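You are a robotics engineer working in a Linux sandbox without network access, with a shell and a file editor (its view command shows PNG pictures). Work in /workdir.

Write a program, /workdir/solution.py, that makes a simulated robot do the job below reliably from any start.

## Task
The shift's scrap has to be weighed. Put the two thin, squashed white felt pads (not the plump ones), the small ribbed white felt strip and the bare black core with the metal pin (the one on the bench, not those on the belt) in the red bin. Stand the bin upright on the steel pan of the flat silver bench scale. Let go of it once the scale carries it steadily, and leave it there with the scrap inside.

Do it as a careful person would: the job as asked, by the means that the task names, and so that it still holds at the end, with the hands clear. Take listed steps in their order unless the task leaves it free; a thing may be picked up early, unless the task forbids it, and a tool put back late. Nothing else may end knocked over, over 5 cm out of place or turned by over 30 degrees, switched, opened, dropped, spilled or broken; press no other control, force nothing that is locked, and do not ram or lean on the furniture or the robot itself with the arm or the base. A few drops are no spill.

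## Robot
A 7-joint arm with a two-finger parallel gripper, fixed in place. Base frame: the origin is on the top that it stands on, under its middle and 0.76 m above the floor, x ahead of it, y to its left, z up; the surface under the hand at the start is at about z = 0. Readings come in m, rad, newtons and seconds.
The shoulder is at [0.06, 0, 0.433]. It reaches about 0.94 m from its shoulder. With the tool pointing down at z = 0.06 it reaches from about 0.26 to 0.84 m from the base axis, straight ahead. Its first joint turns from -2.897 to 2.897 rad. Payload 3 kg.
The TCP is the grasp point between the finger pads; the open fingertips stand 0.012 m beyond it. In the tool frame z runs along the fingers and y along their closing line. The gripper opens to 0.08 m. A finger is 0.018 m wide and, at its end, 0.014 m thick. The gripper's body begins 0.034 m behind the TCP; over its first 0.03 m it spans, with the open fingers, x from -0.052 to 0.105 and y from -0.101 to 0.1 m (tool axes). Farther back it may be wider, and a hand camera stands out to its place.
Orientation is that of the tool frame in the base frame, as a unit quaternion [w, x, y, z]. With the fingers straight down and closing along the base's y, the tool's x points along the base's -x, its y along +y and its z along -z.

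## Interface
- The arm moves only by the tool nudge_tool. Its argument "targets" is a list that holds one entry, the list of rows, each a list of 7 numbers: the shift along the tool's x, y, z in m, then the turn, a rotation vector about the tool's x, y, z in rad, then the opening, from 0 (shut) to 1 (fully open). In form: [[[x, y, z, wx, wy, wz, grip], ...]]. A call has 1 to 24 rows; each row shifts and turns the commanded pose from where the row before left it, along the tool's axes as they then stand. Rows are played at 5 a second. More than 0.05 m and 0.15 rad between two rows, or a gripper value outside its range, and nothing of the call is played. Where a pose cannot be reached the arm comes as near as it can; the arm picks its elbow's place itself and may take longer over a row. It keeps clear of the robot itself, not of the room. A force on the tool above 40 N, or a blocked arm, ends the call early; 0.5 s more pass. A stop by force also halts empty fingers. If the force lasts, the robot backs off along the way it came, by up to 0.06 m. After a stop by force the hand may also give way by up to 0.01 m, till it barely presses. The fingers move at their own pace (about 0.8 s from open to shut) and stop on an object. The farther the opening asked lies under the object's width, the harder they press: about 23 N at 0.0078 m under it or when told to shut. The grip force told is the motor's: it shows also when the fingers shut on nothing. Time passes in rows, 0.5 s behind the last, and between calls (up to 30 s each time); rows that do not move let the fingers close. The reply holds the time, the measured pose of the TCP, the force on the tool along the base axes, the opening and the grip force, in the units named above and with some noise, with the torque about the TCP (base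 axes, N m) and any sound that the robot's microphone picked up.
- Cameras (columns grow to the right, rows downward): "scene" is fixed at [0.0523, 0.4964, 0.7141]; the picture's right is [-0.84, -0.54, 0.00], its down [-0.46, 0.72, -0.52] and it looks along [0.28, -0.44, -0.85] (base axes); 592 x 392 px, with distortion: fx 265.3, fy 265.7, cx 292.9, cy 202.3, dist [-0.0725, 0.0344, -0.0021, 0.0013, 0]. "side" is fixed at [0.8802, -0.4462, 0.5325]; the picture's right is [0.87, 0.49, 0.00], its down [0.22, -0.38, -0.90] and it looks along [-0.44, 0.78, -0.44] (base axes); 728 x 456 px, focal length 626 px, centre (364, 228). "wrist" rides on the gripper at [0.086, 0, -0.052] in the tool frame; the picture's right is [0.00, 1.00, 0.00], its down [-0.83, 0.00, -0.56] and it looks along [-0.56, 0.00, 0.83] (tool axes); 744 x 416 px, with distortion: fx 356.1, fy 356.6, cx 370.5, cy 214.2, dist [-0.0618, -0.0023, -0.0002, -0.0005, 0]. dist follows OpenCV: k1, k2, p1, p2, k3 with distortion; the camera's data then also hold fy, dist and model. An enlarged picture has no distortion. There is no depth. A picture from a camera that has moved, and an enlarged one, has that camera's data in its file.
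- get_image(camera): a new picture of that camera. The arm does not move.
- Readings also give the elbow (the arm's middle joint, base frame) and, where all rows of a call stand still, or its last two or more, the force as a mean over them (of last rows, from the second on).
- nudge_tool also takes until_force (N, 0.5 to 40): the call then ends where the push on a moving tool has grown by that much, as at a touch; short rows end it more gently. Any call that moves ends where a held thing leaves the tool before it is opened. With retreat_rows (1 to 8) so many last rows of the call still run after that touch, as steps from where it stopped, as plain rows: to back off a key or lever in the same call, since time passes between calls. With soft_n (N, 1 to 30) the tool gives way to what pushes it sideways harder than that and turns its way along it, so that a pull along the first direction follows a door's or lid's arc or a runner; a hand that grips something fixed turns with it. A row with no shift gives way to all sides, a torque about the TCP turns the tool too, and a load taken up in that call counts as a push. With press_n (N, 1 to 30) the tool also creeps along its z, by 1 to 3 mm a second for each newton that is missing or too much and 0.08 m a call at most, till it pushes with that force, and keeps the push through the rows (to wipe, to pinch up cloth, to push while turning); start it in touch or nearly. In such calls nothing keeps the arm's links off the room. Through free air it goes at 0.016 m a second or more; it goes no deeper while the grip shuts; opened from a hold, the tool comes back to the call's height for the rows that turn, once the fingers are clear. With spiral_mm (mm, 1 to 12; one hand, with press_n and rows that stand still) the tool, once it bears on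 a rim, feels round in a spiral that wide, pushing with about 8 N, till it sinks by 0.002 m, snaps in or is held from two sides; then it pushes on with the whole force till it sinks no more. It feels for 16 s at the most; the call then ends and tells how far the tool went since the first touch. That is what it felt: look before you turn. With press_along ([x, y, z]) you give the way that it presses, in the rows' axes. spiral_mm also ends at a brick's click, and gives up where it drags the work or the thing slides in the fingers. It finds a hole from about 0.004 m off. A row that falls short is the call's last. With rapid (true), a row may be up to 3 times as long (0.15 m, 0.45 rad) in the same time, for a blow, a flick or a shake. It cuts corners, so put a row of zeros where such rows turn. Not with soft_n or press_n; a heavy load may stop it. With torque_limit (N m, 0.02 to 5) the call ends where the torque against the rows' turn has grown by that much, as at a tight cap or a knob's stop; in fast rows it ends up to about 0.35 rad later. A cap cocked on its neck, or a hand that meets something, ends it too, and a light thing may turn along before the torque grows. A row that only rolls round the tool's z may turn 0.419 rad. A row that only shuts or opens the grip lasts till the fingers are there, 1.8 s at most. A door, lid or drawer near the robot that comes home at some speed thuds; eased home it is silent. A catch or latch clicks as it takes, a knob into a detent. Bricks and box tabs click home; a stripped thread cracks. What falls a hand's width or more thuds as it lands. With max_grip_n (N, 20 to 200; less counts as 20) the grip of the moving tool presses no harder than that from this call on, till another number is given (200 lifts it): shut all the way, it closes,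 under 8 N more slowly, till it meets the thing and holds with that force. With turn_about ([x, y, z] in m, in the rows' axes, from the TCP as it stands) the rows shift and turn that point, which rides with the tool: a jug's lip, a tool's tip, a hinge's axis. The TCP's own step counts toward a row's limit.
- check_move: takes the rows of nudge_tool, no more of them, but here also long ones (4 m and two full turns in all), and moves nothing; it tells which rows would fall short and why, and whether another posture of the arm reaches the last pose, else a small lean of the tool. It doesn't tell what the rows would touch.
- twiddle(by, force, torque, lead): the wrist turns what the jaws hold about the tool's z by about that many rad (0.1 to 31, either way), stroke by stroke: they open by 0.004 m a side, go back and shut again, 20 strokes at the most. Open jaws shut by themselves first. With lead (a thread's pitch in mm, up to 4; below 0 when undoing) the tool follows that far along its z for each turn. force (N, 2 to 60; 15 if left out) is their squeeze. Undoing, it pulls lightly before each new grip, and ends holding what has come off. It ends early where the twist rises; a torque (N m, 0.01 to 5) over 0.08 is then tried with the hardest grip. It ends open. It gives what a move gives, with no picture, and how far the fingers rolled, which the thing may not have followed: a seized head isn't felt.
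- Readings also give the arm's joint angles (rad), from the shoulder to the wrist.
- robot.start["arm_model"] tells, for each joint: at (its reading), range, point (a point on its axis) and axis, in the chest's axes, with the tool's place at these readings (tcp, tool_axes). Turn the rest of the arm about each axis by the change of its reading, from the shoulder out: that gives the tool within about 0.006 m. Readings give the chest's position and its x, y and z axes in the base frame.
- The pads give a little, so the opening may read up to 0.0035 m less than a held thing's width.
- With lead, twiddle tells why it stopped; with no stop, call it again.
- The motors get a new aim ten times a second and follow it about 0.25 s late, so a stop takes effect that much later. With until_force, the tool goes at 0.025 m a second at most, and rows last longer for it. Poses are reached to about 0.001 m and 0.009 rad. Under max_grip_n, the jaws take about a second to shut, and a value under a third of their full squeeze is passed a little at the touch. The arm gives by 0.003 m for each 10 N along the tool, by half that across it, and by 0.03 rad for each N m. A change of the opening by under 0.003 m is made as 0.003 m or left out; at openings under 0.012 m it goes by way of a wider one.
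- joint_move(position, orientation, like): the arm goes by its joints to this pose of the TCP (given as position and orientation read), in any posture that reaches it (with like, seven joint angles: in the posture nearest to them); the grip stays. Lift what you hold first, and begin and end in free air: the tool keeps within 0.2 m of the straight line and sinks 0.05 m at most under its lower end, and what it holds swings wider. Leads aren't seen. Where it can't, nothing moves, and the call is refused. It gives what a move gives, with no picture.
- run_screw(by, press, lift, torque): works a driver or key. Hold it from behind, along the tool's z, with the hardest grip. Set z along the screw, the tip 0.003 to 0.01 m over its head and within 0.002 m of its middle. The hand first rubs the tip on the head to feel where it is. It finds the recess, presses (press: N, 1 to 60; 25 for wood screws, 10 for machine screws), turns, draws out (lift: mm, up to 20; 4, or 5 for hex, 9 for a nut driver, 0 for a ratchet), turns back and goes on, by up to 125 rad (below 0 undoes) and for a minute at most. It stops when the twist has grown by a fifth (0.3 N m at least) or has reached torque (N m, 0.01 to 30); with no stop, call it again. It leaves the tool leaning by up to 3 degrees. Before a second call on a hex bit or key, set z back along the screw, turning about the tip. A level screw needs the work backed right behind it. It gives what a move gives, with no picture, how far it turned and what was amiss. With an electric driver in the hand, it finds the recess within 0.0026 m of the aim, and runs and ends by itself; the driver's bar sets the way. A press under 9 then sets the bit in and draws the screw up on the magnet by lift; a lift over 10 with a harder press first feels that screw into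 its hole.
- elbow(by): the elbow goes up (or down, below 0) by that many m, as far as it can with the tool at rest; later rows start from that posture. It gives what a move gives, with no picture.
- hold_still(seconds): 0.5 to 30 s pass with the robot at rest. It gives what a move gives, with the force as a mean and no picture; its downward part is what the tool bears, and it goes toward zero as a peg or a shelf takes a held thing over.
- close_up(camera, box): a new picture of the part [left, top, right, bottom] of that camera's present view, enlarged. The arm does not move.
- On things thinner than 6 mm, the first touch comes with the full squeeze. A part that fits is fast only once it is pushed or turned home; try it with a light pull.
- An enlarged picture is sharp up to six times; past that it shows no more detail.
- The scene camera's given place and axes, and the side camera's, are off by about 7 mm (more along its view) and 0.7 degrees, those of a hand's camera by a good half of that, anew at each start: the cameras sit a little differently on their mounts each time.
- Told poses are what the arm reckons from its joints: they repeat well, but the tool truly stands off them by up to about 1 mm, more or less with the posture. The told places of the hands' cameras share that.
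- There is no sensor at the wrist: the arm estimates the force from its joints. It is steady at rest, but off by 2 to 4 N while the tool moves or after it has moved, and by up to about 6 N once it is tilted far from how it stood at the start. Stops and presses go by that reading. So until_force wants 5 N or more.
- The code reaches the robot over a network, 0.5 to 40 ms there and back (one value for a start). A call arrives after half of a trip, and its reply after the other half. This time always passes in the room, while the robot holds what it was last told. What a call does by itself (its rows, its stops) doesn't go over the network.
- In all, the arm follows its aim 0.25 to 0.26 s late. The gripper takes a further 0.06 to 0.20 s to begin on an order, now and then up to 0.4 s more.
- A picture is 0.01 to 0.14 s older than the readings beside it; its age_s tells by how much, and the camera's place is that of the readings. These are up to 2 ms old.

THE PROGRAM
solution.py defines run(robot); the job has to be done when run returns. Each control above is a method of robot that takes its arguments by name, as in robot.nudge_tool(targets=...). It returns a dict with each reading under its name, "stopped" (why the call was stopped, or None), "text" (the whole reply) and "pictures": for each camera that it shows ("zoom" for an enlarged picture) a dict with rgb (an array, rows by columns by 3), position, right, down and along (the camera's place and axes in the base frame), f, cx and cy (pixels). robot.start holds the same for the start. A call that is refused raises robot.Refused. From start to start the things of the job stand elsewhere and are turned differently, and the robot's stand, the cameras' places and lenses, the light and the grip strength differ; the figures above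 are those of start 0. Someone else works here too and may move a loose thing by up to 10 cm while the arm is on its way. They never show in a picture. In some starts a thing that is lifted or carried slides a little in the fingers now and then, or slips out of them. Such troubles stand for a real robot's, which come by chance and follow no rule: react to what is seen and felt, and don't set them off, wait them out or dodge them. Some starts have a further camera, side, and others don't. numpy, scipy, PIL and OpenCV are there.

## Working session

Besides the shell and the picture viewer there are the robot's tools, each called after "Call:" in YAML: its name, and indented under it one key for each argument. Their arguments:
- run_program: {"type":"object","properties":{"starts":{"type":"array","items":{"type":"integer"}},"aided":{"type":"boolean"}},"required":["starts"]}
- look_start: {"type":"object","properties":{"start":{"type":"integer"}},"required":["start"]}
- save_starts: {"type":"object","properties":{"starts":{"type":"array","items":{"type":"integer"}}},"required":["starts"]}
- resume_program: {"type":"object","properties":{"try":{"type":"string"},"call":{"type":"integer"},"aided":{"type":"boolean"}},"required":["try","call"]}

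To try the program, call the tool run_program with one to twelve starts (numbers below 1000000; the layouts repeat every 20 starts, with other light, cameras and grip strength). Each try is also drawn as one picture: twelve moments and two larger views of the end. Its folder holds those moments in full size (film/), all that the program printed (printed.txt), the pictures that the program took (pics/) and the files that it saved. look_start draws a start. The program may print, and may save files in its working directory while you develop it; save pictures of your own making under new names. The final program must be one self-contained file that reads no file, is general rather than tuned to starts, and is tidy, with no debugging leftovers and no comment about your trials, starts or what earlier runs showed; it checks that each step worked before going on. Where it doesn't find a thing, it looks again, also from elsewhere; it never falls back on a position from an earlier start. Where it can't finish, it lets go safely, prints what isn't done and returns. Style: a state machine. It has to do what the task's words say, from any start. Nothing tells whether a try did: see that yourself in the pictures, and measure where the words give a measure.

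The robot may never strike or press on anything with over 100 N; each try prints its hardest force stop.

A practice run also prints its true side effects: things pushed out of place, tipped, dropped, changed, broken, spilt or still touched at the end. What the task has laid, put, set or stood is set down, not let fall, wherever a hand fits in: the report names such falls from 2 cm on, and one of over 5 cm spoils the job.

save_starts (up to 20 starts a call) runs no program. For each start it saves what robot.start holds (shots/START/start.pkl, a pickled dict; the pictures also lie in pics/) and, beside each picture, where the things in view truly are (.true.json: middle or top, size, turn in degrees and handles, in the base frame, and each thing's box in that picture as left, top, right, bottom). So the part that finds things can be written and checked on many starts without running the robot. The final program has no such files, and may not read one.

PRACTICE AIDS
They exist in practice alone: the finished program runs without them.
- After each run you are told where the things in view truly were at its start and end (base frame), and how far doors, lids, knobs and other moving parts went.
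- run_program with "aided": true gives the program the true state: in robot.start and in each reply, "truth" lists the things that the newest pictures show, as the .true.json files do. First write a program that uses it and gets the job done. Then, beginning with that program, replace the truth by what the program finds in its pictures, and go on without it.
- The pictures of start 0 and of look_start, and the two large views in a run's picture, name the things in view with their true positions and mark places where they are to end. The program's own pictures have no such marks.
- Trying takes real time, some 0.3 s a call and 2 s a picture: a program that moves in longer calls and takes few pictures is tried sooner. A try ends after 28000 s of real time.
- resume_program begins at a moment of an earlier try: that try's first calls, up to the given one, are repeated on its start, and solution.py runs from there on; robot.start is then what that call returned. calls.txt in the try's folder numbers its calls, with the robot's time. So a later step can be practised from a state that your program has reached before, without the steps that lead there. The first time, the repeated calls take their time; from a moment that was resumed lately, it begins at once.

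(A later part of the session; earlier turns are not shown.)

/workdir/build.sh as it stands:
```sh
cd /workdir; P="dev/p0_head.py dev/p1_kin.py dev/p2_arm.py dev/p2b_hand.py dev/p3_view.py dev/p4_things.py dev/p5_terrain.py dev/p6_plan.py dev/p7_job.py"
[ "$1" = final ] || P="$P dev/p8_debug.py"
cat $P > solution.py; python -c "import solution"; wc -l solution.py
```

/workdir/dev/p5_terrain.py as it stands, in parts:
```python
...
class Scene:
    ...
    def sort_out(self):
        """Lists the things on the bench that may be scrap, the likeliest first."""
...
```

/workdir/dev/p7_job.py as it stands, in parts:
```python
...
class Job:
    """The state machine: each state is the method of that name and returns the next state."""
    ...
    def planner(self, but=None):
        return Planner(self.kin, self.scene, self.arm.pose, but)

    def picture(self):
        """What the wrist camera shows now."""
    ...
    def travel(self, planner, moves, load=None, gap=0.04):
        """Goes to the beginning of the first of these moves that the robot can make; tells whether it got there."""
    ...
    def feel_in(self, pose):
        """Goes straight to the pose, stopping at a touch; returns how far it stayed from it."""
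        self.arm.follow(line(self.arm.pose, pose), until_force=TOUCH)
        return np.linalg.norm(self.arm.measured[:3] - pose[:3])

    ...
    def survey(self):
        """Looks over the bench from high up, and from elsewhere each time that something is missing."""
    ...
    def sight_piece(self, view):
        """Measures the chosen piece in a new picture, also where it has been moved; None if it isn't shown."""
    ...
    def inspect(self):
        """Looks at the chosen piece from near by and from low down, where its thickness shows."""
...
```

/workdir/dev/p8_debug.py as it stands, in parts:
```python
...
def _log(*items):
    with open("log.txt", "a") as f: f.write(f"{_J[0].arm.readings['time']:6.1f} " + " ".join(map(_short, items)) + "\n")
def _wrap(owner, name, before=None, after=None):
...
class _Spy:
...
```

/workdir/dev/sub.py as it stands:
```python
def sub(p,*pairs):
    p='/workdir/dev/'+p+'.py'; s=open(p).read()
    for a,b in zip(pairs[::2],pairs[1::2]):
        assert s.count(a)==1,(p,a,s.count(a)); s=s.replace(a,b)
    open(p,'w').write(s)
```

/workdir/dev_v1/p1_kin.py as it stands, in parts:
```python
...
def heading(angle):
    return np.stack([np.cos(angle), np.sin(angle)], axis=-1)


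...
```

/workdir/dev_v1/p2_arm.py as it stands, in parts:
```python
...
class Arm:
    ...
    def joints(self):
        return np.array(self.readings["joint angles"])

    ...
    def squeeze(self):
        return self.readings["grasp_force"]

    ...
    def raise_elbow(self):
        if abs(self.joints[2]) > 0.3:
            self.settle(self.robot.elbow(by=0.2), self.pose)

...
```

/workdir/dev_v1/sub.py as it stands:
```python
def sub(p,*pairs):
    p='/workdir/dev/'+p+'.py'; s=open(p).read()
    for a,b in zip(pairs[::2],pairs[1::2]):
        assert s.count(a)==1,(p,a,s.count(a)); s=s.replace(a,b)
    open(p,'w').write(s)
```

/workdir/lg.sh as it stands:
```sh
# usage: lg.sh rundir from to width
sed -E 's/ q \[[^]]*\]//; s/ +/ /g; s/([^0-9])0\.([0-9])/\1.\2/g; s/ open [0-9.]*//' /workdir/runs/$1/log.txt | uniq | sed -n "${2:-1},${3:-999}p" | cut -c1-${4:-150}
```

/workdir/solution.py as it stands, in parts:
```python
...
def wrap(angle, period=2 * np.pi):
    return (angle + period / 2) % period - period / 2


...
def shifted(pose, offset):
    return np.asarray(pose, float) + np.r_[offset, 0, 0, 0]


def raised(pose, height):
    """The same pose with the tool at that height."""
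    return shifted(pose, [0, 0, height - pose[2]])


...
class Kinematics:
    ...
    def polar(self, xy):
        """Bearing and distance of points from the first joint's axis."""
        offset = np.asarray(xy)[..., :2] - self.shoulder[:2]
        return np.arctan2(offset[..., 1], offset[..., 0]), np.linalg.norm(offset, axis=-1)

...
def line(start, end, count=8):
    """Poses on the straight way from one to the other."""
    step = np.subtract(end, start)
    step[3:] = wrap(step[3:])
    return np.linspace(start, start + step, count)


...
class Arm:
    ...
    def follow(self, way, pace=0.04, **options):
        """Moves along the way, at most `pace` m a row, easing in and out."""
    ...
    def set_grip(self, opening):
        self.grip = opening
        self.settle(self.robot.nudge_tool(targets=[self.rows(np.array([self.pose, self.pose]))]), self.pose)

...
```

Call:
resume_program:
  try: "010_start58"
  call: 69

```text
start 58: the program ran to its end; ended at 126 s after 22 calls; force stops 0; side effects: crushed pad was dropped, not set down; crushed pad was let fall 9 cm into its place; picture: runs/011_start58/film.png
truly, at the start (base frame, m): crushed pad middle [0.337, -0.816, 0.006], turned -100.0 degrees; reject bin middle [0.202, -0.261, 0.043], turned 134.0 degrees; crushed pad middle [0.359, -0.689, 0.006], turned -92.0 degrees; ribbed felt strip middle [0.601, -0.559, 0.005], turned 135.0 degrees; core with a torn wire middle [0.481, -0.552, 0.009], turned 135.0 degrees; bench scale pan top [0.164, -0.614, 0.018], turned 135.0 degrees; wick sleeve middle [-0.032, -0.378, 0.016], turned -117.0 degrees; wick sleeve middle [-0.031, -0.436, 0.014], turned -61.0 degrees; wick sleeve middle [-0.032, -0.442, 0.014], turned -67.0 degrees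; wick sleeve middle [-0.035, -0.422, 0.012], turned -58.0 degrees; wick sleeve middle [-0.036, -0.384, 0.013], turned -115.0 degrees; wick sleeve middle [-0.028, -0.382, 0.013], turned 71.0 degrees; wick sleeve middle [-0.031, -0.456, 0.013], turned -165.0 degrees; wick sleeve middle [-0.038, -0.462, 0.013], turned 165.0 degrees; wick sleeve middle [-0.048, -0.458, 0.012], turned 159.0 degrees; wick sleeve middle [-0.03, -0.406, 0.011], turned 125.0 degrees
truly, at the end (base frame, m): crushed pad middle [0.266, -0.413, 0.006], turned 113.0 degrees; reject bin middle [0.202, -0.261, 0.043], turned 134.0 degrees; crushed pad middle [0.238, -0.228, 0.009], turned -68.0 degrees; ribbed felt strip middle [0.577, -0.568, 0.005], turned 136.0 degrees; core with a torn wire middle [0.481, -0.552, 0.009], turned 135.0 degrees; bench scale pan top [0.164, -0.614, 0.018], turned 135.0 degrees; test key middle [0.625, -0.793, 0.05], slid to -0.0 (shut 0.0, open 0.005); tester power switch middle [0.587, -0.832, 0.05], turned to 90.0 degrees (shut 0.0, open 90.0); bench scale tare button middle [0.199, -0.501, 0.019], slid to -0.0 (shut 0.0, open 0.002); emergency stop middle [0.737, -0.925, 0.083], slid to -0.0 (shut 0.0, open 0.009); bench scale middle [0.177, -0.601, 0.009], turned 135.0 degrees; call lamp switch middle [0.638, -0.989, 0.065], turned to 0.0 degrees (shut 0.0, open 90.0)
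truly, parts that move: bench scale tare button slides from 0 (shut) to 2 (open) mm: -0 at the start, -0 to -0 on the way, -0 at the end; tester power switch turns from 0 (shut) to 90 (open) degrees: 90 at the start, 90 to 90 on the way, 90 at the end; test key slides from 0 (shut) to 5 (open) mm: -0 at the start, -0 to -0 on the way, -0 at the end; call lamp switch turns from 0 (shut) to 90 (open) degrees: 0 at the start, 0 to 0 on the way, 0 at the end; emergency stop slides from 0 (shut) to 9 (open) mm: -0 at the start, -0 to -0 on the way, -0 at the end
start z 14.5 cmd 61.6 open 61.6 sq 0.0 F [0.1, 0.2, -0.7] 
same z 14.6 cmd 14.6 open 14.5 sq 10.4 F [0.2, 0.2, -0.9] 
lift z 40.1 cmd 14.6 open 14.3 sq 0.2 F [0.1, 1.0, -2.4] stopped in row 1: the held thing left the too
down z 22.4 cmd 14.6 open 14.3 sq 0.1 F [-0.4, 0.1, -1.1] stopped in row 1: the force on the tool chang
at z 15.5 cmd 40.0 open 40.5 sq 0.1 F [0.6, 0.0, -0.8] 
   z 14.9 cmd 23.0 open 23.3 sq 0.1 F [0.2, -0.1, -1.2] 
   z 14.9 cmd 20.0 open 19.1 sq 1.2 F [0.2, -0.1, -1.2] 
   z 15.1 cmd 17.0 open 16.9 sq 2.9 F [0.0, -0.1, -0.5] stopped in row 1: the held thing left the too
   z 16.8 cmd 14.0 open 14.7 sq 4.6 F [1.0, -0.2, 0.2] stopped in row 1: the held thing left the too
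   z 17.1 cmd 11.0 open 12.5 sq 12.0 F [2.2, -0.1, -0.2] 
at z 13.9 cmd 40.0 open 39.6 sq 0.0 F [0.6, 1.9, 2.9] 
   z 13.8 cmd 23.0 open 23.8 sq 0.7 F [1.9, -0.4, 2.2] 
   z 13.9 cmd 20.0 open 20.2 sq 1.9 F [1.4, 0.8, 3.0] 
   z 13.9 cmd 17.0 open 16.9 sq 3.5 F [0.5, 0.7, 0.8] stopped in row 1: the held thing left the too
   z 13.9 cmd 14.0 open 14.7 sq 7.0 F [0.5, 1.0, 0.0] 
   z 14.1 cmd 11.0 open 12.8 sq 13.0 F [0.0, 1.0, -0.1] 
touch z 14.0 cmd 40.0 open 39.6 sq 0.1 F [0.2, 0.6, -0.4] stopped in row 3: the force on the tool chang
```

```bash
cd /workdir && sh build.sh && cat >> solution.py <<'EOF'

def run(robot):
    job = Job(_Spy(robot)); arm = job.arm
    job.survey(); job.scene.sort_out()
    for piece in [p for p in job.scene.pieces if p.kind == "felt"]:
        job.piece = piece; job.inspect()
        for side in (0, 1):
            for level in (1.5, 3.0, 6.0):
                p = job.piece
                yaw = min((p.place[2] + side * np.pi / 2 + k * np.pi for k in (0, 1)), key=lambda y: abs(wrap(y - job.kin.polar(p.place)[0])))
                over = np.r_[p.place[:2], 0.095, yaw, 0, 0]
                job.travel(job.planner(), [(0, over[None])])
                p = job.piece = job.sight_piece(job.picture()) or p
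                yaw = yaw + wrap(p.place[2] - yaw, np.pi / 2)
                pose = np.r_[p.place[:2], 0.015, yaw, 0, 0]
                arm.follow(line(arm.pose, raised(pose, 0.095))); arm.set_grip(0.05); job.feel_in(pose)
                width = p.size[0 if abs(np.cos(yaw - p.place[2])) < 0.7 else 1]
                out = []
                for o in np.arange(width + 0.002, 0.007, -0.0031):
                    arm.set_grip(o); out.append(f"{arm.opening*1000:.1f}:{arm.squeeze:.1f}" + ("!" if arm.readings["stopped"] else ""))
                    if arm.squeeze > level: break
                ok = arm.follow(line(pose, raised(pose, 0.03))); a = arm.squeeze
                ok2 = arm.follow(np.array([shifted(raised(pose, 0.04), d) for d in ([-0.1, 0, 0], [0, 0.0, 0], [-0.05, 0.05, 0], [0, 0, 0])])); b = arm.squeeze
                arm.follow(line(arm.pose, raised(pose, 0.0165)), until_force=8)
                print(f"{(p.size*1000).round()} w {width*1000:.0f} lv {level}", " ".join(out), "|", int(ok), a, int(ok2), b)
                arm.set_grip(0.05); arm.follow(line(arm.pose, raised(pose, 0.095))); arm.set_grip(0.08)
EOF
```

```text
1685 solution.py
```

Call:
run_program:
  starts: [47]

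```text
start 47: the program ran to its end; ended at 419 s after 330 calls; force stops 0; side effects: none; picture: runs/012_start47/film.png
truly, at the start (base frame, m): crushed pad middle [0.389, -0.234, 0.006], turned 35.0 degrees; reject bin middle [0.101, -0.754, 0.043], turned -57.0 degrees; crushed pad middle [0.283, -0.309, 0.006], turned 43.0 degrees; ribbed felt strip middle [0.02, -0.23, 0.005], turned -90.0 degrees; core with a torn wire middle [0.1, -0.32, 0.009], turned -90.0 degrees; bench scale pan top [0.368, -0.5, 0.018], turned -90.0 degrees; bench scale middle [0.35, -0.5, 0.009], turned -90.0 degrees; bench scale tare button middle [0.264, -0.555, 0.019], slid to -0.0 (shut 0.0, open 0.002)
truly, at the end (base frame, m): crushed pad middle [0.393, -0.235, 0.006], turned 34.0 degrees; reject bin middle [0.101, -0.754, 0.043], turned -57.0 degrees; crushed pad middle [0.283, -0.311, 0.006], turned 44.0 degrees; ribbed felt strip middle [0.02, -0.23, 0.005], turned -90.0 degrees; core with a torn wire middle [0.1, -0.32, 0.009], turned -90.0 degrees; bench scale pan top [0.368, -0.5, 0.018], turned -90.0 degrees; tester power switch middle [0.223, -0.047, 0.05], turned to 90.0 degrees (shut 0.0, open 90.0); bench scale middle [0.35, -0.5, 0.009], turned -90.0 degrees; fitted pad middle [0.663, -0.312, 0.007], turned 177.0 degrees; test key middle [0.169, -0.047, 0.05], slid to -0.0 (shut 0.0, open 0.005); finished core middle [0.662, -0.328, 0.006], turned 177.0 degrees; call lamp switch middle [0.298, 0.1, 0.065], turned to 0.0 degrees (shut 0.0, open 90.0); bench scale tare button middle [0.264, -0.555, 0.019], slid to -0.0 (shut 0.0, open 0.002); vaporiser core middle [0.664, -0.458, 0.006], turned 21.0 degrees; emergency stop middle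 [0.183, 0.125, 0.083], slid to -0.0 (shut 0.0, open 0.009)
truly, parts that move: bench scale tare button slides from 0 (shut) to 2 (open) mm: -0 at the start, -0 to -0 on the way, -0 at the end; tester power switch turns from 0 (shut) to 90 (open) degrees: 90 at the start, 90 to 90 on the way, 90 at the end; test key slides from 0 (shut) to 5 (open) mm: -0 at the start, -0 to -0 on the way, -0 at the end; call lamp switch turns from 0 (shut) to 90 (open) degrees: 0 at the start, 0 to 0 on the way, 0 at the end; emergency stop slides from 0 (shut) to 9 (open) mm: -0 at the start, -0 to -0 on the way, -0 at the end
[31. 29. 12.] w 29 lv 1.5 30.0:0.0 28.1:3.5 | 1 3.9 1 4.4
[32. 29. 11.] w 29 lv 3.0 31.0:0.0 26.9:3.6 | 1 3.8 1 4.4
[30. 28. 14.] w 28 lv 6.0 30.0:0.3 28.0:2.6 24.4:3.9 22.0:5.8 19.9:8.7 | 1 8.8 1 8.4
[31. 28. 12.] w 31 lv 1.5 32.9:0.1 30.0:0.3 26.6:1.7! | 1 2.4 1 1.7
[31. 28. 12.] w 31 lv 3.0 32.8:0.0 29.8:0.2 26.6:2.3 24.7:3.4 | 1 4.2 1 3.3
[31. 28. 11.] w 31 lv 6.0 32.8:0.2 30.1:1.1 26.6:2.2 24.0:3.8 22.1:6.0 19.4:10.3 | 1 10.0 1 10.4
[21. 29. 11.] w 29 lv 1.5 30.5:0.0 27.5:0.0 24.5:0.1 21.5:0.1 18.5:0.0 15.5:0.0 12.5:0.1 9.1:0.0 | 0 0.0 0 0.0
[22. 29. 10.] w 29 lv 3.0 30.8:0.0 27.8:0.1 24.8:0.0 21.8:0.0 18.8:0.1 15.8:0.1 12.8:0.0 9.6:0.1 | 0 0.1 0 0.0
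[22. 29. 11.] w 29 lv 6.0 31.6:0.1 27.6:0.2 24.6:0.0 21.6:0.0 18.6:0.1 15.6:0.0 12.6:0.0 9.4:0.1 | 0 0.0 0 0.1
[22. 29. 11.] w 22 lv 1.5 24.0:0.0 21.0:0.0 18.0:0.1 14.0:0.0 11.0:0.2 7.8:0.0 | 0 0.0 0 0.0
[21. 29. 11.] w 21 lv 3.0 23.0:0.1 20.0:0.0 17.0:0.1 14.0:0.0 11.0:0.0 7.8:0.0 | 0 0.0 0 0.0
[21. 28. 11.] w 21 lv 6.0 23.0:0.1 20.0:0.2 17.0:0.0 14.0:0.0 10.0:0.1 8.2:0.1 | 0 0.1 0 0.0
[27. 29. 12.] w 29 lv 1.5 31.0:0.1 28.8:2.7 | 1 3.7 1 4.1
[28. 29. 11.] w 29 lv 3.0 31.0:0.0 29.2:3.5 | 1 4.7 1 4.6
[27. 29. 14.] w 29 lv 6.0 31.0:0.1 28.3:1.1 25.3:3.1 23.0:5.3 20.9:8.6 | 1 8.7 1 9.1
[28. 29. 12.] w 28 lv 1.5 29.9:0.0 25.0:1.3 19.8:0.6! 21.2:5.1 | 1 4.9 1 4.8
[28. 29. 12.] w 28 lv 3.0 30.0:0.0 26.3:0.8 24.0:2.2 21.5:4.6 | 1 4.9 1 4.6
[27. 29. 12.] w 27 lv 6.0 29.5:0.1 26.6:0.8 23.6:2.9 21.2:5.0 19.0:7.6 | 1 8.5 1 8.2
```

```bash
cd /workdir && cat > /tmp/e6.py <<'EOF'
import sys,re; sys.path.insert(0,'/workdir/dev')
from sub import sub
sub('p2_arm',
'''        """Closes by steps till the fingers bear on something; felt buckles under their full force."""
        for opening in np.arange(width - 0.007, 0.007, -0.004):
            self.set_grip(opening)
            if self.squeeze > 6:
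''','''        """Closes by steps till the fingers bear on something; felt pops out under a hard squeeze."""
        for opening in np.arange(width - 0.001, 0.006, -0.0031):
            self.set_grip(opening)
            if self.squeeze > 2.8:
''',
'''    def raise_elbow(self):
        if abs(self.joints[2]) > 0.3:
''','''    def raise_elbow(self):
        """Brings the elbow back up where it has swung out sideways."""
        ahead = heading(np.arctan2(self.pose[1], self.pose[0]) + np.pi / 2)
        if abs(ahead @ self.readings["elbow"][:2]) > 0.17:
''')
sub('p6_plan',"""        width = piece.size[1 - side.astype(int) % 2]
""","",
"+ 30 * np.abs(across) + 10 * width","+ 30 * np.abs(across) + 0.15 * (side % 2)")
sub('p7_job',"self.arm.squeeze > 2\n","self.arm.squeeze > 1\n","self.piece.misfit > 1.5","self.piece.misfit > 1.7")
sub('p8_debug','''_wrap(Arm, "raise_elbow", before=lambda arm: abs(arm.joints[2]) > 0.3 and _log("  elbow", arm.joints[2]), after=lambda r, arm: abs(arm.joints[2]) > 0.3 and _log("  elbow still", arm.joints[2]))''',
'''_el = lambda arm: abs(heading(np.arctan2(arm.pose[1], arm.pose[0]) + np.pi / 2) @ arm.readings["elbow"][:2])
_wrap(Arm, "raise_elbow", before=lambda arm: _el(arm) > 0.17 and _log("  elbow", _el(arm)), after=lambda r, arm: _el(arm) > 0.17 and _log("  elbow still", _el(arm)))''')
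EOF
python /tmp/e6.py; sed -i 's/ahead = heading(np.arctan2/sideways = heading(np.arctan2/; s/abs(ahead @/abs(sideways @/' dev/p2_arm.py; sh build.sh
cat > odd.sh <<'EOF'
# usage: odd.sh runprefix : the unusual lines of each log
for d in /workdir/runs/$1*; do echo "== $(basename $d): $(grep -c '^ *[0-9.]* [A-Z]' $d/log.txt) states; $(grep '^ *[0-9.]* [A-Z]' $d/log.txt | awk '{print $2}' | sed 's/SURVEY/Su/;s/CHOOSE/./;s/INSPECT/i/;s/PICK/p/;s/STOW/s/;s/SEARCH/SE/;s/FIND_BIN/FB/;s/COUNT/c/;s/FIND_SCALE/fs/;s/GRIP_BIN/g/;s/CARRY_BIN/k/;s/CHECK_SCALE/h/;s/SET_BIN_DOWN/d/;s/VERIFY/v/' | tr '\n' ' ' | sed 's/\. i p s/IPS/g')"
sh /workdir/lg.sh $(basename $d) | grep -E "stop |short|failed|None|cannot|swing|elbow|False|lowered|final|contents" | grep -v "stop stopped in row [0-9]*: the force on the tool changed" | cut -c1-${2:-110} | head -${3:-14}; done
EOF
```

```text
1687 solution.py
```

Call:
run_program:
  starts: [59,41,42,43,44,45]

```text
start 59: the program ran to its end; ended at 315 s after 207 calls; force stops 0; side effects: none; picture: runs/013_start59/film.png
truly, at the start (base frame, m): crushed pad middle [0.337, -0.816, 0.006], turned -100.0 degrees; reject bin middle [0.204, -0.233, 0.043], turned -3.0 degrees; crushed pad middle [0.359, -0.689, 0.006], turned -92.0 degrees; ribbed felt strip middle [0.601, -0.559, 0.005], turned 135.0 degrees; core with a torn wire middle [0.481, -0.552, 0.009], turned 135.0 degrees; bench scale pan top [0.164, -0.614, 0.018], turned 135.0 degrees
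truly, at the end (base frame, m): crushed pad middle [0.297, -0.835, 0.006], turned -104.0 degrees; reject bin middle [0.158, -0.612, 0.061], turned 45.0 degrees; crushed pad middle [0.073, -0.601, 0.027], turned 26.0 degrees; ribbed felt strip middle [0.142, -0.681, 0.026], turned 50.0 degrees; core with a torn wire middle [0.156, -0.668, 0.031], turned -7.0 degrees; bench scale pan top [0.164, -0.614, 0.018], turned 135.0 degrees; bench scale middle [0.177, -0.601, 0.009], turned 135.0 degrees; bench scale tare button middle [0.199, -0.501, 0.019], slid to -0.0 (shut 0.0, open 0.002); wick sleeve middle [-0.014, -0.487, 0.009], turned -147.0 degrees; wick sleeve middle [0.006, -0.463, 0.009], turned 115.0 degrees; wick sleeve middle [-0.024, -0.498, 0.009], turned -149.0 degrees; wick sleeve middle [-0.018, -0.49, 0.009], turned -145.0 degrees; wick sleeve middle [0.002, -0.454, 0.014], turned 153.0 degrees; wick sleeve middle [-0.022, -0.492, 0.009], turned -149.0 degrees; wick sleeve middle [0.023, -0.445, 0.008], turned -162.0 degrees; wick sleeve middle [-0.01, -0.473, 0.009], turned 163.0 degrees
truly, parts that move: bench scale tare button slides from 0 (shut) to 2 (open) mm: -0 at the start, -0 to -0 on the way, -0 at the end; tester power switch turns from 0 (shut) to 90 (open) degrees: 90 at the start, 90 to 90 on the way, 90 at the end; test key slides from 0 (shut) to 5 (open) mm: -0 at the start, -0 to -0 on the way, -0 at the end; call lamp switch turns from 0 (shut) to 90 (open) degrees: 0 at the start, 0 to 0 on the way, 0 at the end; emergency stop slides from 0 (shut) to 9 (open) mm: -0 at the start, -0 to -0 on the way, -0 at the end
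Not done: 1 felt piece(s) not known to be in the bin.

start 41: the program ran to its end; ended at 278 s after 203 calls; force stops 0; side effects: none; picture: runs/013_start41/film.png
truly, at the start (base frame, m): crushed pad middle [0.766, -0.289, 0.006], turned -55.0 degrees; reject bin middle [0.368, 0.101, 0.043], turned 151.0 degrees; crushed pad middle [0.691, -0.184, 0.006], turned -47.0 degrees; ribbed felt strip middle [0.77, 0.08, 0.005], turned 180.0 degrees; core with a torn wire middle [0.68, -0.001, 0.009], turned 180.0 degrees; bench scale pan top [0.5, -0.268, 0.018], turned 180.0 degrees; wick sleeve middle [0.303, -0.421, 0.005], turned -176.0 degrees; wick sleeve middle [0.302, -0.376, 0.005], turned -178.0 degrees; wick sleeve middle [0.293, -0.386, 0.005], turned -32.0 degrees; wick sleeve middle [0.29, -0.398, 0.005], turned -105.0 degrees; wick sleeve middle [0.298, -0.444, 0.005], turned -121.0 degrees; wick sleeve middle [0.288, -0.383, 0.005], turned -29.0 degrees; wick sleeve middle [0.3, -0.348, 0.005], turned -176.0 degrees; wick sleeve middle [0.293, -0.347, 0.005], turned -176.0 degrees; wick sleeve middle [0.265, -0.338, 0.014], turned -110.0 degrees; wick sleeve middle [0.298, -0.327, 0.005], turned -177.0 degrees
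truly, at the end (base frame, m): crushed pad middle [0.541, -0.218, 0.027], turned 97.0 degrees; reject bin middle [0.517, -0.274, 0.061], turned 90.0 degrees; crushed pad middle [0.466, -0.329, 0.027], turned 83.0 degrees; ribbed felt strip middle [0.467, -0.252, 0.026], turned -112.0 degrees; core with a torn wire middle [0.572, -0.298, 0.03], turned 6.0 degrees; bench scale pan top [0.505, -0.277, 0.018], turned -177.0 degrees; bench scale middle [0.504, -0.259, 0.009], turned -177.0 degrees; bench scale tare button middle [0.445, -0.176, 0.019], slid to -0.0 (shut 0.0, open 0.002); wick sleeve middle [0.285, -0.304, 0.009], turned -102.0 degrees; wick sleeve middle [0.285, -0.319, 0.009], turned -104.0 degrees; wick sleeve middle [0.282, -0.274, 0.009], turned 160.0 degrees; wick sleeve middle [0.284, -0.309, 0.009], turned -100.0 degrees; wick sleeve middle [0.273, -0.27, 0.014], turned -163.0 degrees; wick sleeve middle [0.282, -0.313, 0.009], turned -104.0 degrees; wick sleeve middle [0.281, -0.248, 0.008], turned -117.0 degrees; wick sleeve middle [0.278, -0.292, 0.009], turned -152.0 degrees
truly, parts that move: bench scale tare button slides from 0 (shut) to 2 (open) mm: -0 at the start, -0 to 0.3 on the way, -0 at the end; test key slides from 0 (shut) to 5 (open) mm: -0 at the start, -0 to -0 on the way, -0 at the end; tester power switch turns from 0 (shut) to 90 (open) degrees: 90 at the start, 90 to 90 on the way, 90 at the end; emergency stop slides from 0 (shut) to 9 (open) mm: -0 at the start, -0 to -0 on the way, -0 at the end; call lamp switch turns from 0 (shut) to 90 (open) degrees: 0 at the start, 0 to 0 on the way, 0 at the end; bench lamp switch turns from 0 (shut) to 90 (open) degrees: 90 at the start, 90 to 90 on the way, 90 at the end

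start 42: the program ran to its end; ended at 225 s after 165 calls; force stops 0; side effects: none; picture: runs/013_start42/film.png
truly, at the start (base frame, m): crushed pad middle [0.675, 0.337, 0.006], turned -10.0 degrees; reject bin middle [0.162, 0.418, 0.043], turned 144.0 degrees; crushed pad middle [0.547, 0.359, 0.006], turned -2.0 degrees; ribbed felt strip middle [0.417, 0.601, 0.005], turned -135.0 degrees; core with a torn wire middle [0.41, 0.481, 0.009], turned -135.0 degrees; bench scale pan top [0.472, 0.164, 0.018], turned -135.0 degrees
truly, at the end (base frame, m): crushed pad middle [0.507, 0.198, 0.027], turned -18.0 degrees; reject bin middle [0.478, 0.162, 0.061], turned 135.0 degrees; crushed pad middle [0.442, 0.127, 0.027], turned 23.0 degrees; ribbed felt strip middle [0.476, 0.11, 0.026], turned 168.0 degrees; core with a torn wire middle [0.525, 0.179, 0.031], turned -159.0 degrees; bench scale pan top [0.472, 0.164, 0.018], turned -135.0 degrees; bench scale middle [0.46, 0.177, 0.009], turned -135.0 degrees; bench scale tare button middle [0.36, 0.199, 0.019], slid to -0.0 (shut 0.0, open 0.002); wick sleeve middle [0.322, 0.006, 0.009], turned -155.0 degrees; wick sleeve middle [0.291, 0.027, 0.013], turned -82.0 degrees; wick sleeve middle [0.303, 0.023, 0.008], turned -72.0 degrees; wick sleeve middle [0.313, 0.002, 0.014], turned -117.0 degrees; wick sleeve middle [0.286, 0.031, 0.012], turned -79.0 degrees; wick sleeve middle [0.305, 0.018, 0.009], turned -72.0 degrees; wick sleeve middle [0.346, -0.014, 0.009], turned -57.0 degrees; wick sleeve middle [0.286, 0.039, 0.009], turned -86.0 degrees
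truly, parts that move: bench scale tare button slides from 0 (shut) to 2 (open) mm: -0 at the start, -0 to -0 on the way, -0 at the end; test key slides from 0 (shut) to 5 (open) mm: -0 at the start, -0 to -0 on the way, -0 at the end; tester power switch turns from 0 (shut) to 90 (open) degrees: 90 at the start, 90 to 90 on the way, 90 at the end; emergency stop slides from 0 (shut) to 9 (open) mm: -0 at the start, -0 to -0 on the way, -0 at the end; call lamp switch turns from 0 (shut) to 90 (open) degrees: 0 at the start, 0 to 0 on the way, 0 at the end; bench lamp switch turns from 0 (shut) to 90 (open) degrees: 90 at the start, 90 to 90 on the way, 90 at the end; counter zero key slides from 0 (shut) to 5 (open) mm: -0 at the start, -0 to -0 on the way, -0 at the end

start 43: the program ran to its end; ended at 211 s after 146 calls; force stops 0; side effects: none; picture: runs/013_start43/film.png
truly, at the start (base frame, m): crushed pad middle [0.746, 0.338, 0.006], turned -10.0 degrees; reject bin middle [0.314, 0.358, 0.043], turned -91.0 degrees; crushed pad middle [0.618, 0.359, 0.006], turned -2.0 degrees; ribbed felt strip middle [0.488, 0.601, 0.005], turned -135.0 degrees; core with a torn wire middle [0.481, 0.481, 0.009], turned -135.0 degrees; bench scale pan top [0.543, 0.164, 0.018], turned -135.0 degrees
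truly, at the end (base frame, m): crushed pad middle [0.538, 0.215, 0.027], turned 164.0 degrees; reject bin middle [0.544, 0.167, 0.061], turned 135.0 degrees; crushed pad middle [0.511, 0.128, 0.027], turned 121.0 degrees; ribbed felt strip middle [0.578, 0.201, 0.026], turned 117.0 degrees; core with a torn wire middle [0.496, 0.144, 0.032], turned 45.0 degrees; bench scale pan top [0.543, 0.164, 0.018], turned -135.0 degrees; bench scale middle [0.53, 0.177, 0.009], turned -135.0 degrees; bench scale tare button middle [0.431, 0.199, 0.019], slid to -0.0 (shut 0.0, open 0.002); wick sleeve middle [0.393, 0.006, 0.009], turned -155.0 degrees; wick sleeve middle [0.416, -0.014, 0.009], turned -57.0 degrees; wick sleeve middle [0.427, -0.024, 0.009], turned -59.0 degrees; wick sleeve middle [0.419, -0.018, 0.009], turned -55.0 degrees; wick sleeve middle [0.374, 0.023, 0.008], turned -72.0 degrees; wick sleeve middle [0.384, 0.002, 0.014], turned -117.0 degrees; wick sleeve middle [0.362, 0.027, 0.013], turned -82.0 degrees; wick sleeve middle [0.376, 0.018, 0.009], turned -72.0 degrees
truly, parts that move: bench scale tare button slides from 0 (shut) to 2 (open) mm: -0 at the start, -0 to -0 on the way, -0 at the end; test key slides from 0 (shut) to 5 (open) mm: -0 at the start, -0 to -0 on the way, -0 at the end; tester power switch turns from 0 (shut) to 90 (open) degrees: 90 at the start, 90 to 90 on the way, 90 at the end; emergency stop slides from 0 (shut) to 9 (open) mm: -0 at the start, -0 to -0 on the way, -0 at the end; call lamp switch turns from 0 (shut) to 90 (open) degrees: 0 at the start, 0 to 0 on the way, 0 at the end

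start 44: the program ran to its end; ended at 220 s after 158 calls; force stops 0; side effects: none; picture: runs/013_start44/film.png
truly, at the start (base frame, m): crushed pad middle [0.781, 0.302, 0.006], turned -10.0 degrees; reject bin middle [0.342, 0.296, 0.043], turned 84.0 degrees; crushed pad middle [0.653, 0.324, 0.006], turned -2.0 degrees; ribbed felt strip middle [0.523, 0.566, 0.005], turned -135.0 degrees; core with a torn wire middle [0.516, 0.445, 0.009], turned -135.0 degrees; bench scale pan top [0.578, 0.129, 0.018], turned -135.0 degrees; bench scale tare button middle [0.466, 0.163, 0.019], slid to -0.0 (shut 0.0, open 0.002); wick sleeve middle [0.393, -0.004, 0.012], turned -79.0 degrees; wick sleeve middle [0.397, -0.008, 0.013], turned -82.0 degrees; wick sleeve middle [0.395, -0.001, 0.009], turned -84.0 degrees; wick sleeve middle [0.38, -0.019, 0.017], turned 3.0 degrees; wick sleeve middle [0.406, -0.008, 0.009], turned -74.0 degrees; wick sleeve middle [0.373, -0.016, 0.013], turned 10.0 degrees; wick sleeve middle [0.409, -0.012, 0.008], turned -72.0 degrees; wick sleeve middle [0.377, -0.011, 0.009], turned 32.0 degrees; bench scale middle [0.566, 0.142, 0.009], turned -135.0 degrees
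truly, at the end (base frame, m): crushed pad middle [0.611, 0.167, 0.027], turned -65.0 degrees; reject bin middle [0.576, 0.129, 0.061], turned -45.0 degrees; crushed pad middle [0.546, 0.092, 0.027], turned -18.0 degrees; ribbed felt strip middle [0.57, 0.18, 0.026], turned -18.0 degrees; core with a torn wire middle [0.525, 0.111, 0.032], turned 43.0 degrees; bench scale pan top [0.578, 0.129, 0.018], turned -135.0 degrees; bench scale middle [0.566, 0.142, 0.009], turned -135.0 degrees; bench scale tare button middle [0.466, 0.163, 0.019], slid to -0.0 (shut 0.0, open 0.002); wick sleeve middle [0.428, -0.029, 0.009], turned -155.0 degrees; wick sleeve middle [0.452, -0.049, 0.009], turned -57.0 degrees; wick sleeve middle [0.409, -0.012, 0.008], turned -72.0 degrees; wick sleeve middle [0.419, -0.033, 0.014], turned -117.0 degrees; wick sleeve middle [0.463, -0.059, 0.009], turned -59.0 degrees; wick sleeve middle [0.454, -0.053, 0.009], turned -55.0 degrees; wick sleeve middle [0.397, -0.008, 0.013], turned -82.0 degrees; wick sleeve middle [0.411, -0.017, 0.009], turned -72.0 degrees
truly, parts that move: bench scale tare button slides from 0 (shut) to 2 (open) mm: -0 at the start, -0 to -0 on the way, -0 at the end; test key slides from 0 (shut) to 5 (open) mm: -0 at the start, -0 to -0 on the way, -0 at the end; tester power switch turns from 0 (shut) to 90 (open) degrees: 90 at the start, 90 to 90 on the way, 90 at the end; emergency stop slides from 0 (shut) to 9 (open) mm: -0 at the start, -0 to -0 on the way, -0 at the end; call lamp switch turns from 0 (shut) to 90 (open) degrees: 0 at the start, 0 to 0 on the way, 0 at the end; bench lamp switch turns from 0 (shut) to 90 (open) degrees: 90 at the start, 90 to 90 on the way, 90 at the end

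start 45: the program ran to its end; ended at 213 s after 156 calls; force stops 0; side effects: none; picture: runs/013_start45/film.png
truly, at the start (base frame, m): crushed pad middle [0.746, 0.338, 0.006], turned -10.0 degrees; reject bin middle [0.25, 0.259, 0.043], turned -150.0 degrees; crushed pad middle [0.618, 0.359, 0.006], turned -2.0 degrees; ribbed felt strip middle [0.488, 0.601, 0.005], turned -135.0 degrees; core with a torn wire middle [0.481, 0.481, 0.009], turned -135.0 degrees; bench scale pan top [0.543, 0.164, 0.018], turned -135.0 degrees; wick sleeve middle [0.431, -0.056, 0.013], turned -59.0 degrees; wick sleeve middle [0.426, -0.052, 0.014], turned -65.0 degrees; wick sleeve middle [0.443, -0.076, 0.009], turned -84.0 degrees; wick sleeve middle [0.437, -0.066, 0.01], turned -57.0 degrees; wick sleeve middle [0.424, -0.045, 0.013], turned -70.0 degrees; wick sleeve middle [0.434, -0.063, 0.01], turned -58.0 degrees; wick sleeve middle [0.444, -0.071, 0.008], turned -78.0 degrees; wick sleeve middle [0.443, -0.066, 0.007], turned -75.0 degrees; wick sleeve middle [0.48, -0.089, 0.005], turned -136.0 degrees; wick sleeve middle [0.486, -0.076, 0.005], turned -60.0 degrees
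truly, at the end (base frame, m): crushed pad middle [0.541, 0.107, 0.028], turned -46.0 degrees; reject bin middle [0.54, 0.165, 0.061], turned 135.0 degrees; crushed pad middle [0.503, 0.132, 0.027], turned 114.0 degrees; ribbed felt strip middle [0.574, 0.203, 0.026], turned 114.0 degrees; core with a torn wire middle [0.518, 0.121, 0.037], turned -137.0 degrees; bench scale pan top [0.543, 0.164, 0.018], turned -135.0 degrees; bench scale middle [0.53, 0.177, 0.009], turned -135.0 degrees; bench scale tare button middle [0.431, 0.199, 0.019], slid to -0.0 (shut 0.0, open 0.002); wick sleeve middle [0.393, 0.006, 0.009], turned -155.0 degrees; wick sleeve middle [0.416, -0.014, 0.009], turned -57.0 degrees; wick sleeve middle [0.374, 0.023, 0.008], turned -72.0 degrees; wick sleeve middle [0.384, 0.002, 0.014], turned -117.0 degrees; wick sleeve middle [0.362, 0.027, 0.013], turned -82.0 degrees; wick sleeve middle [0.419, -0.018, 0.009], turned -55.0 degrees; wick sleeve middle [0.427, -0.024, 0.009], turned -59.0 degrees; wick sleeve middle [0.376, 0.018, 0.009], turned -72.0 degrees
truly, parts that move: bench scale tare button slides from 0 (shut) to 2 (open) mm: -0 at the start, -0 to -0 on the way, -0 at the end; test key slides from 0 (shut) to 5 (open) mm: -0 at the start, -0 to -0 on the way, -0 at the end; tester power switch turns from 0 (shut) to 90 (open) degrees: 90 at the start, 90 to 90 on the way, 90 at the end; call lamp switch turns from 0 (shut) to 90 (open) degrees: 0 at the start, 0 to 0 on the way, 0 at the end; emergency stop slides from 0 (shut) to 9 (open) mm: -0 at the start, -0 to -0 on the way, -0 at the end
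```

```bash
cd /workdir && ls && ls runs | tail -20 && cat build.sh odd.sh lg.sh && wc -l dev/p*.py
```

```text
build.sh
dev
dev_v1
lg.sh
odd.sh
pics
runs
sheet.py
shots
solution.py
start0
truth_list.py
viz
005_start31
005_start33
006_start40
007_start52
008_start52
009_start46
009_start58
009_start60
010_start46
010_start47
010_start58
010_start59
011_start58
012_start47
013_start41
013_start42
013_start43
013_start44
013_start45
013_start59
cd /workdir; P="dev/p0_head.py dev/p1_kin.py dev/p2_arm.py dev/p2b_hand.py dev/p3_view.py dev/p4_things.py dev/p5_terrain.py dev/p6_plan.py dev/p7_job.py"
[ "$1" = final ] || P="$P dev/p8_debug.py"
cat $P > solution.py; python -c "import solution"; wc -l solution.py
# usage: odd.sh runprefix : the unusual lines of each log
for d in /workdir/runs/$1*; do echo "== $(basename $d): $(grep -c '^ *[0-9.]* [A-Z]' $d/log.txt) states; $(grep '^ *[0-9.]* [A-Z]' $d/log.txt | awk '{print $2}' | sed 's/SURVEY/Su/;s/CHOOSE/./;s/INSPECT/i/;s/PICK/p/;s/STOW/s/;s/SEARCH/SE/;s/FIND_BIN/FB/;s/COUNT/c/;s/FIND_SCALE/fs/;s/GRIP_BIN/g/;s/CARRY_BIN/k/;s/CHECK_SCALE/h/;s/SET_BIN_DOWN/d/;s/VERIFY/v/' | tr '\n' ' ' | sed 's/\. i p s/IPS/g')"
sh /workdir/lg.sh $(basename $d) | grep -E "stop |short|failed|None|cannot|swing|elbow|False|lowered|final|contents" | grep -v "stop stopped in row [0-9]*: the force on the tool changed" | cut -c1-${2:-110} | head -${3:-14}; done
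# usage: lg.sh rundir from to width
sed -E 's/ q \[[^]]*\]//; s/ +/ /g; s/([^0-9])0\.([0-9])/\1.\2/g; s/ open [0-9.]*//' /workdir/runs/$1/log.txt | uniq | sed -n "${2:-1},${3:-999}p" | cut -c1-${4:-150}
   17 dev/p0_head.py
  129 dev/p1_kin.py
  101 dev/p2_arm.py
   41 dev/p2b_hand.py
  147 dev/p3_view.py
  344 dev/p4_things.py
  133 dev/p5_terrain.py
  203 dev/p6_plan.py
  516 dev/p7_job.py
   56 dev/p8_debug.py
   10 dev/pics_at.py
   29 dev/plan_test.py
 1726 total
```

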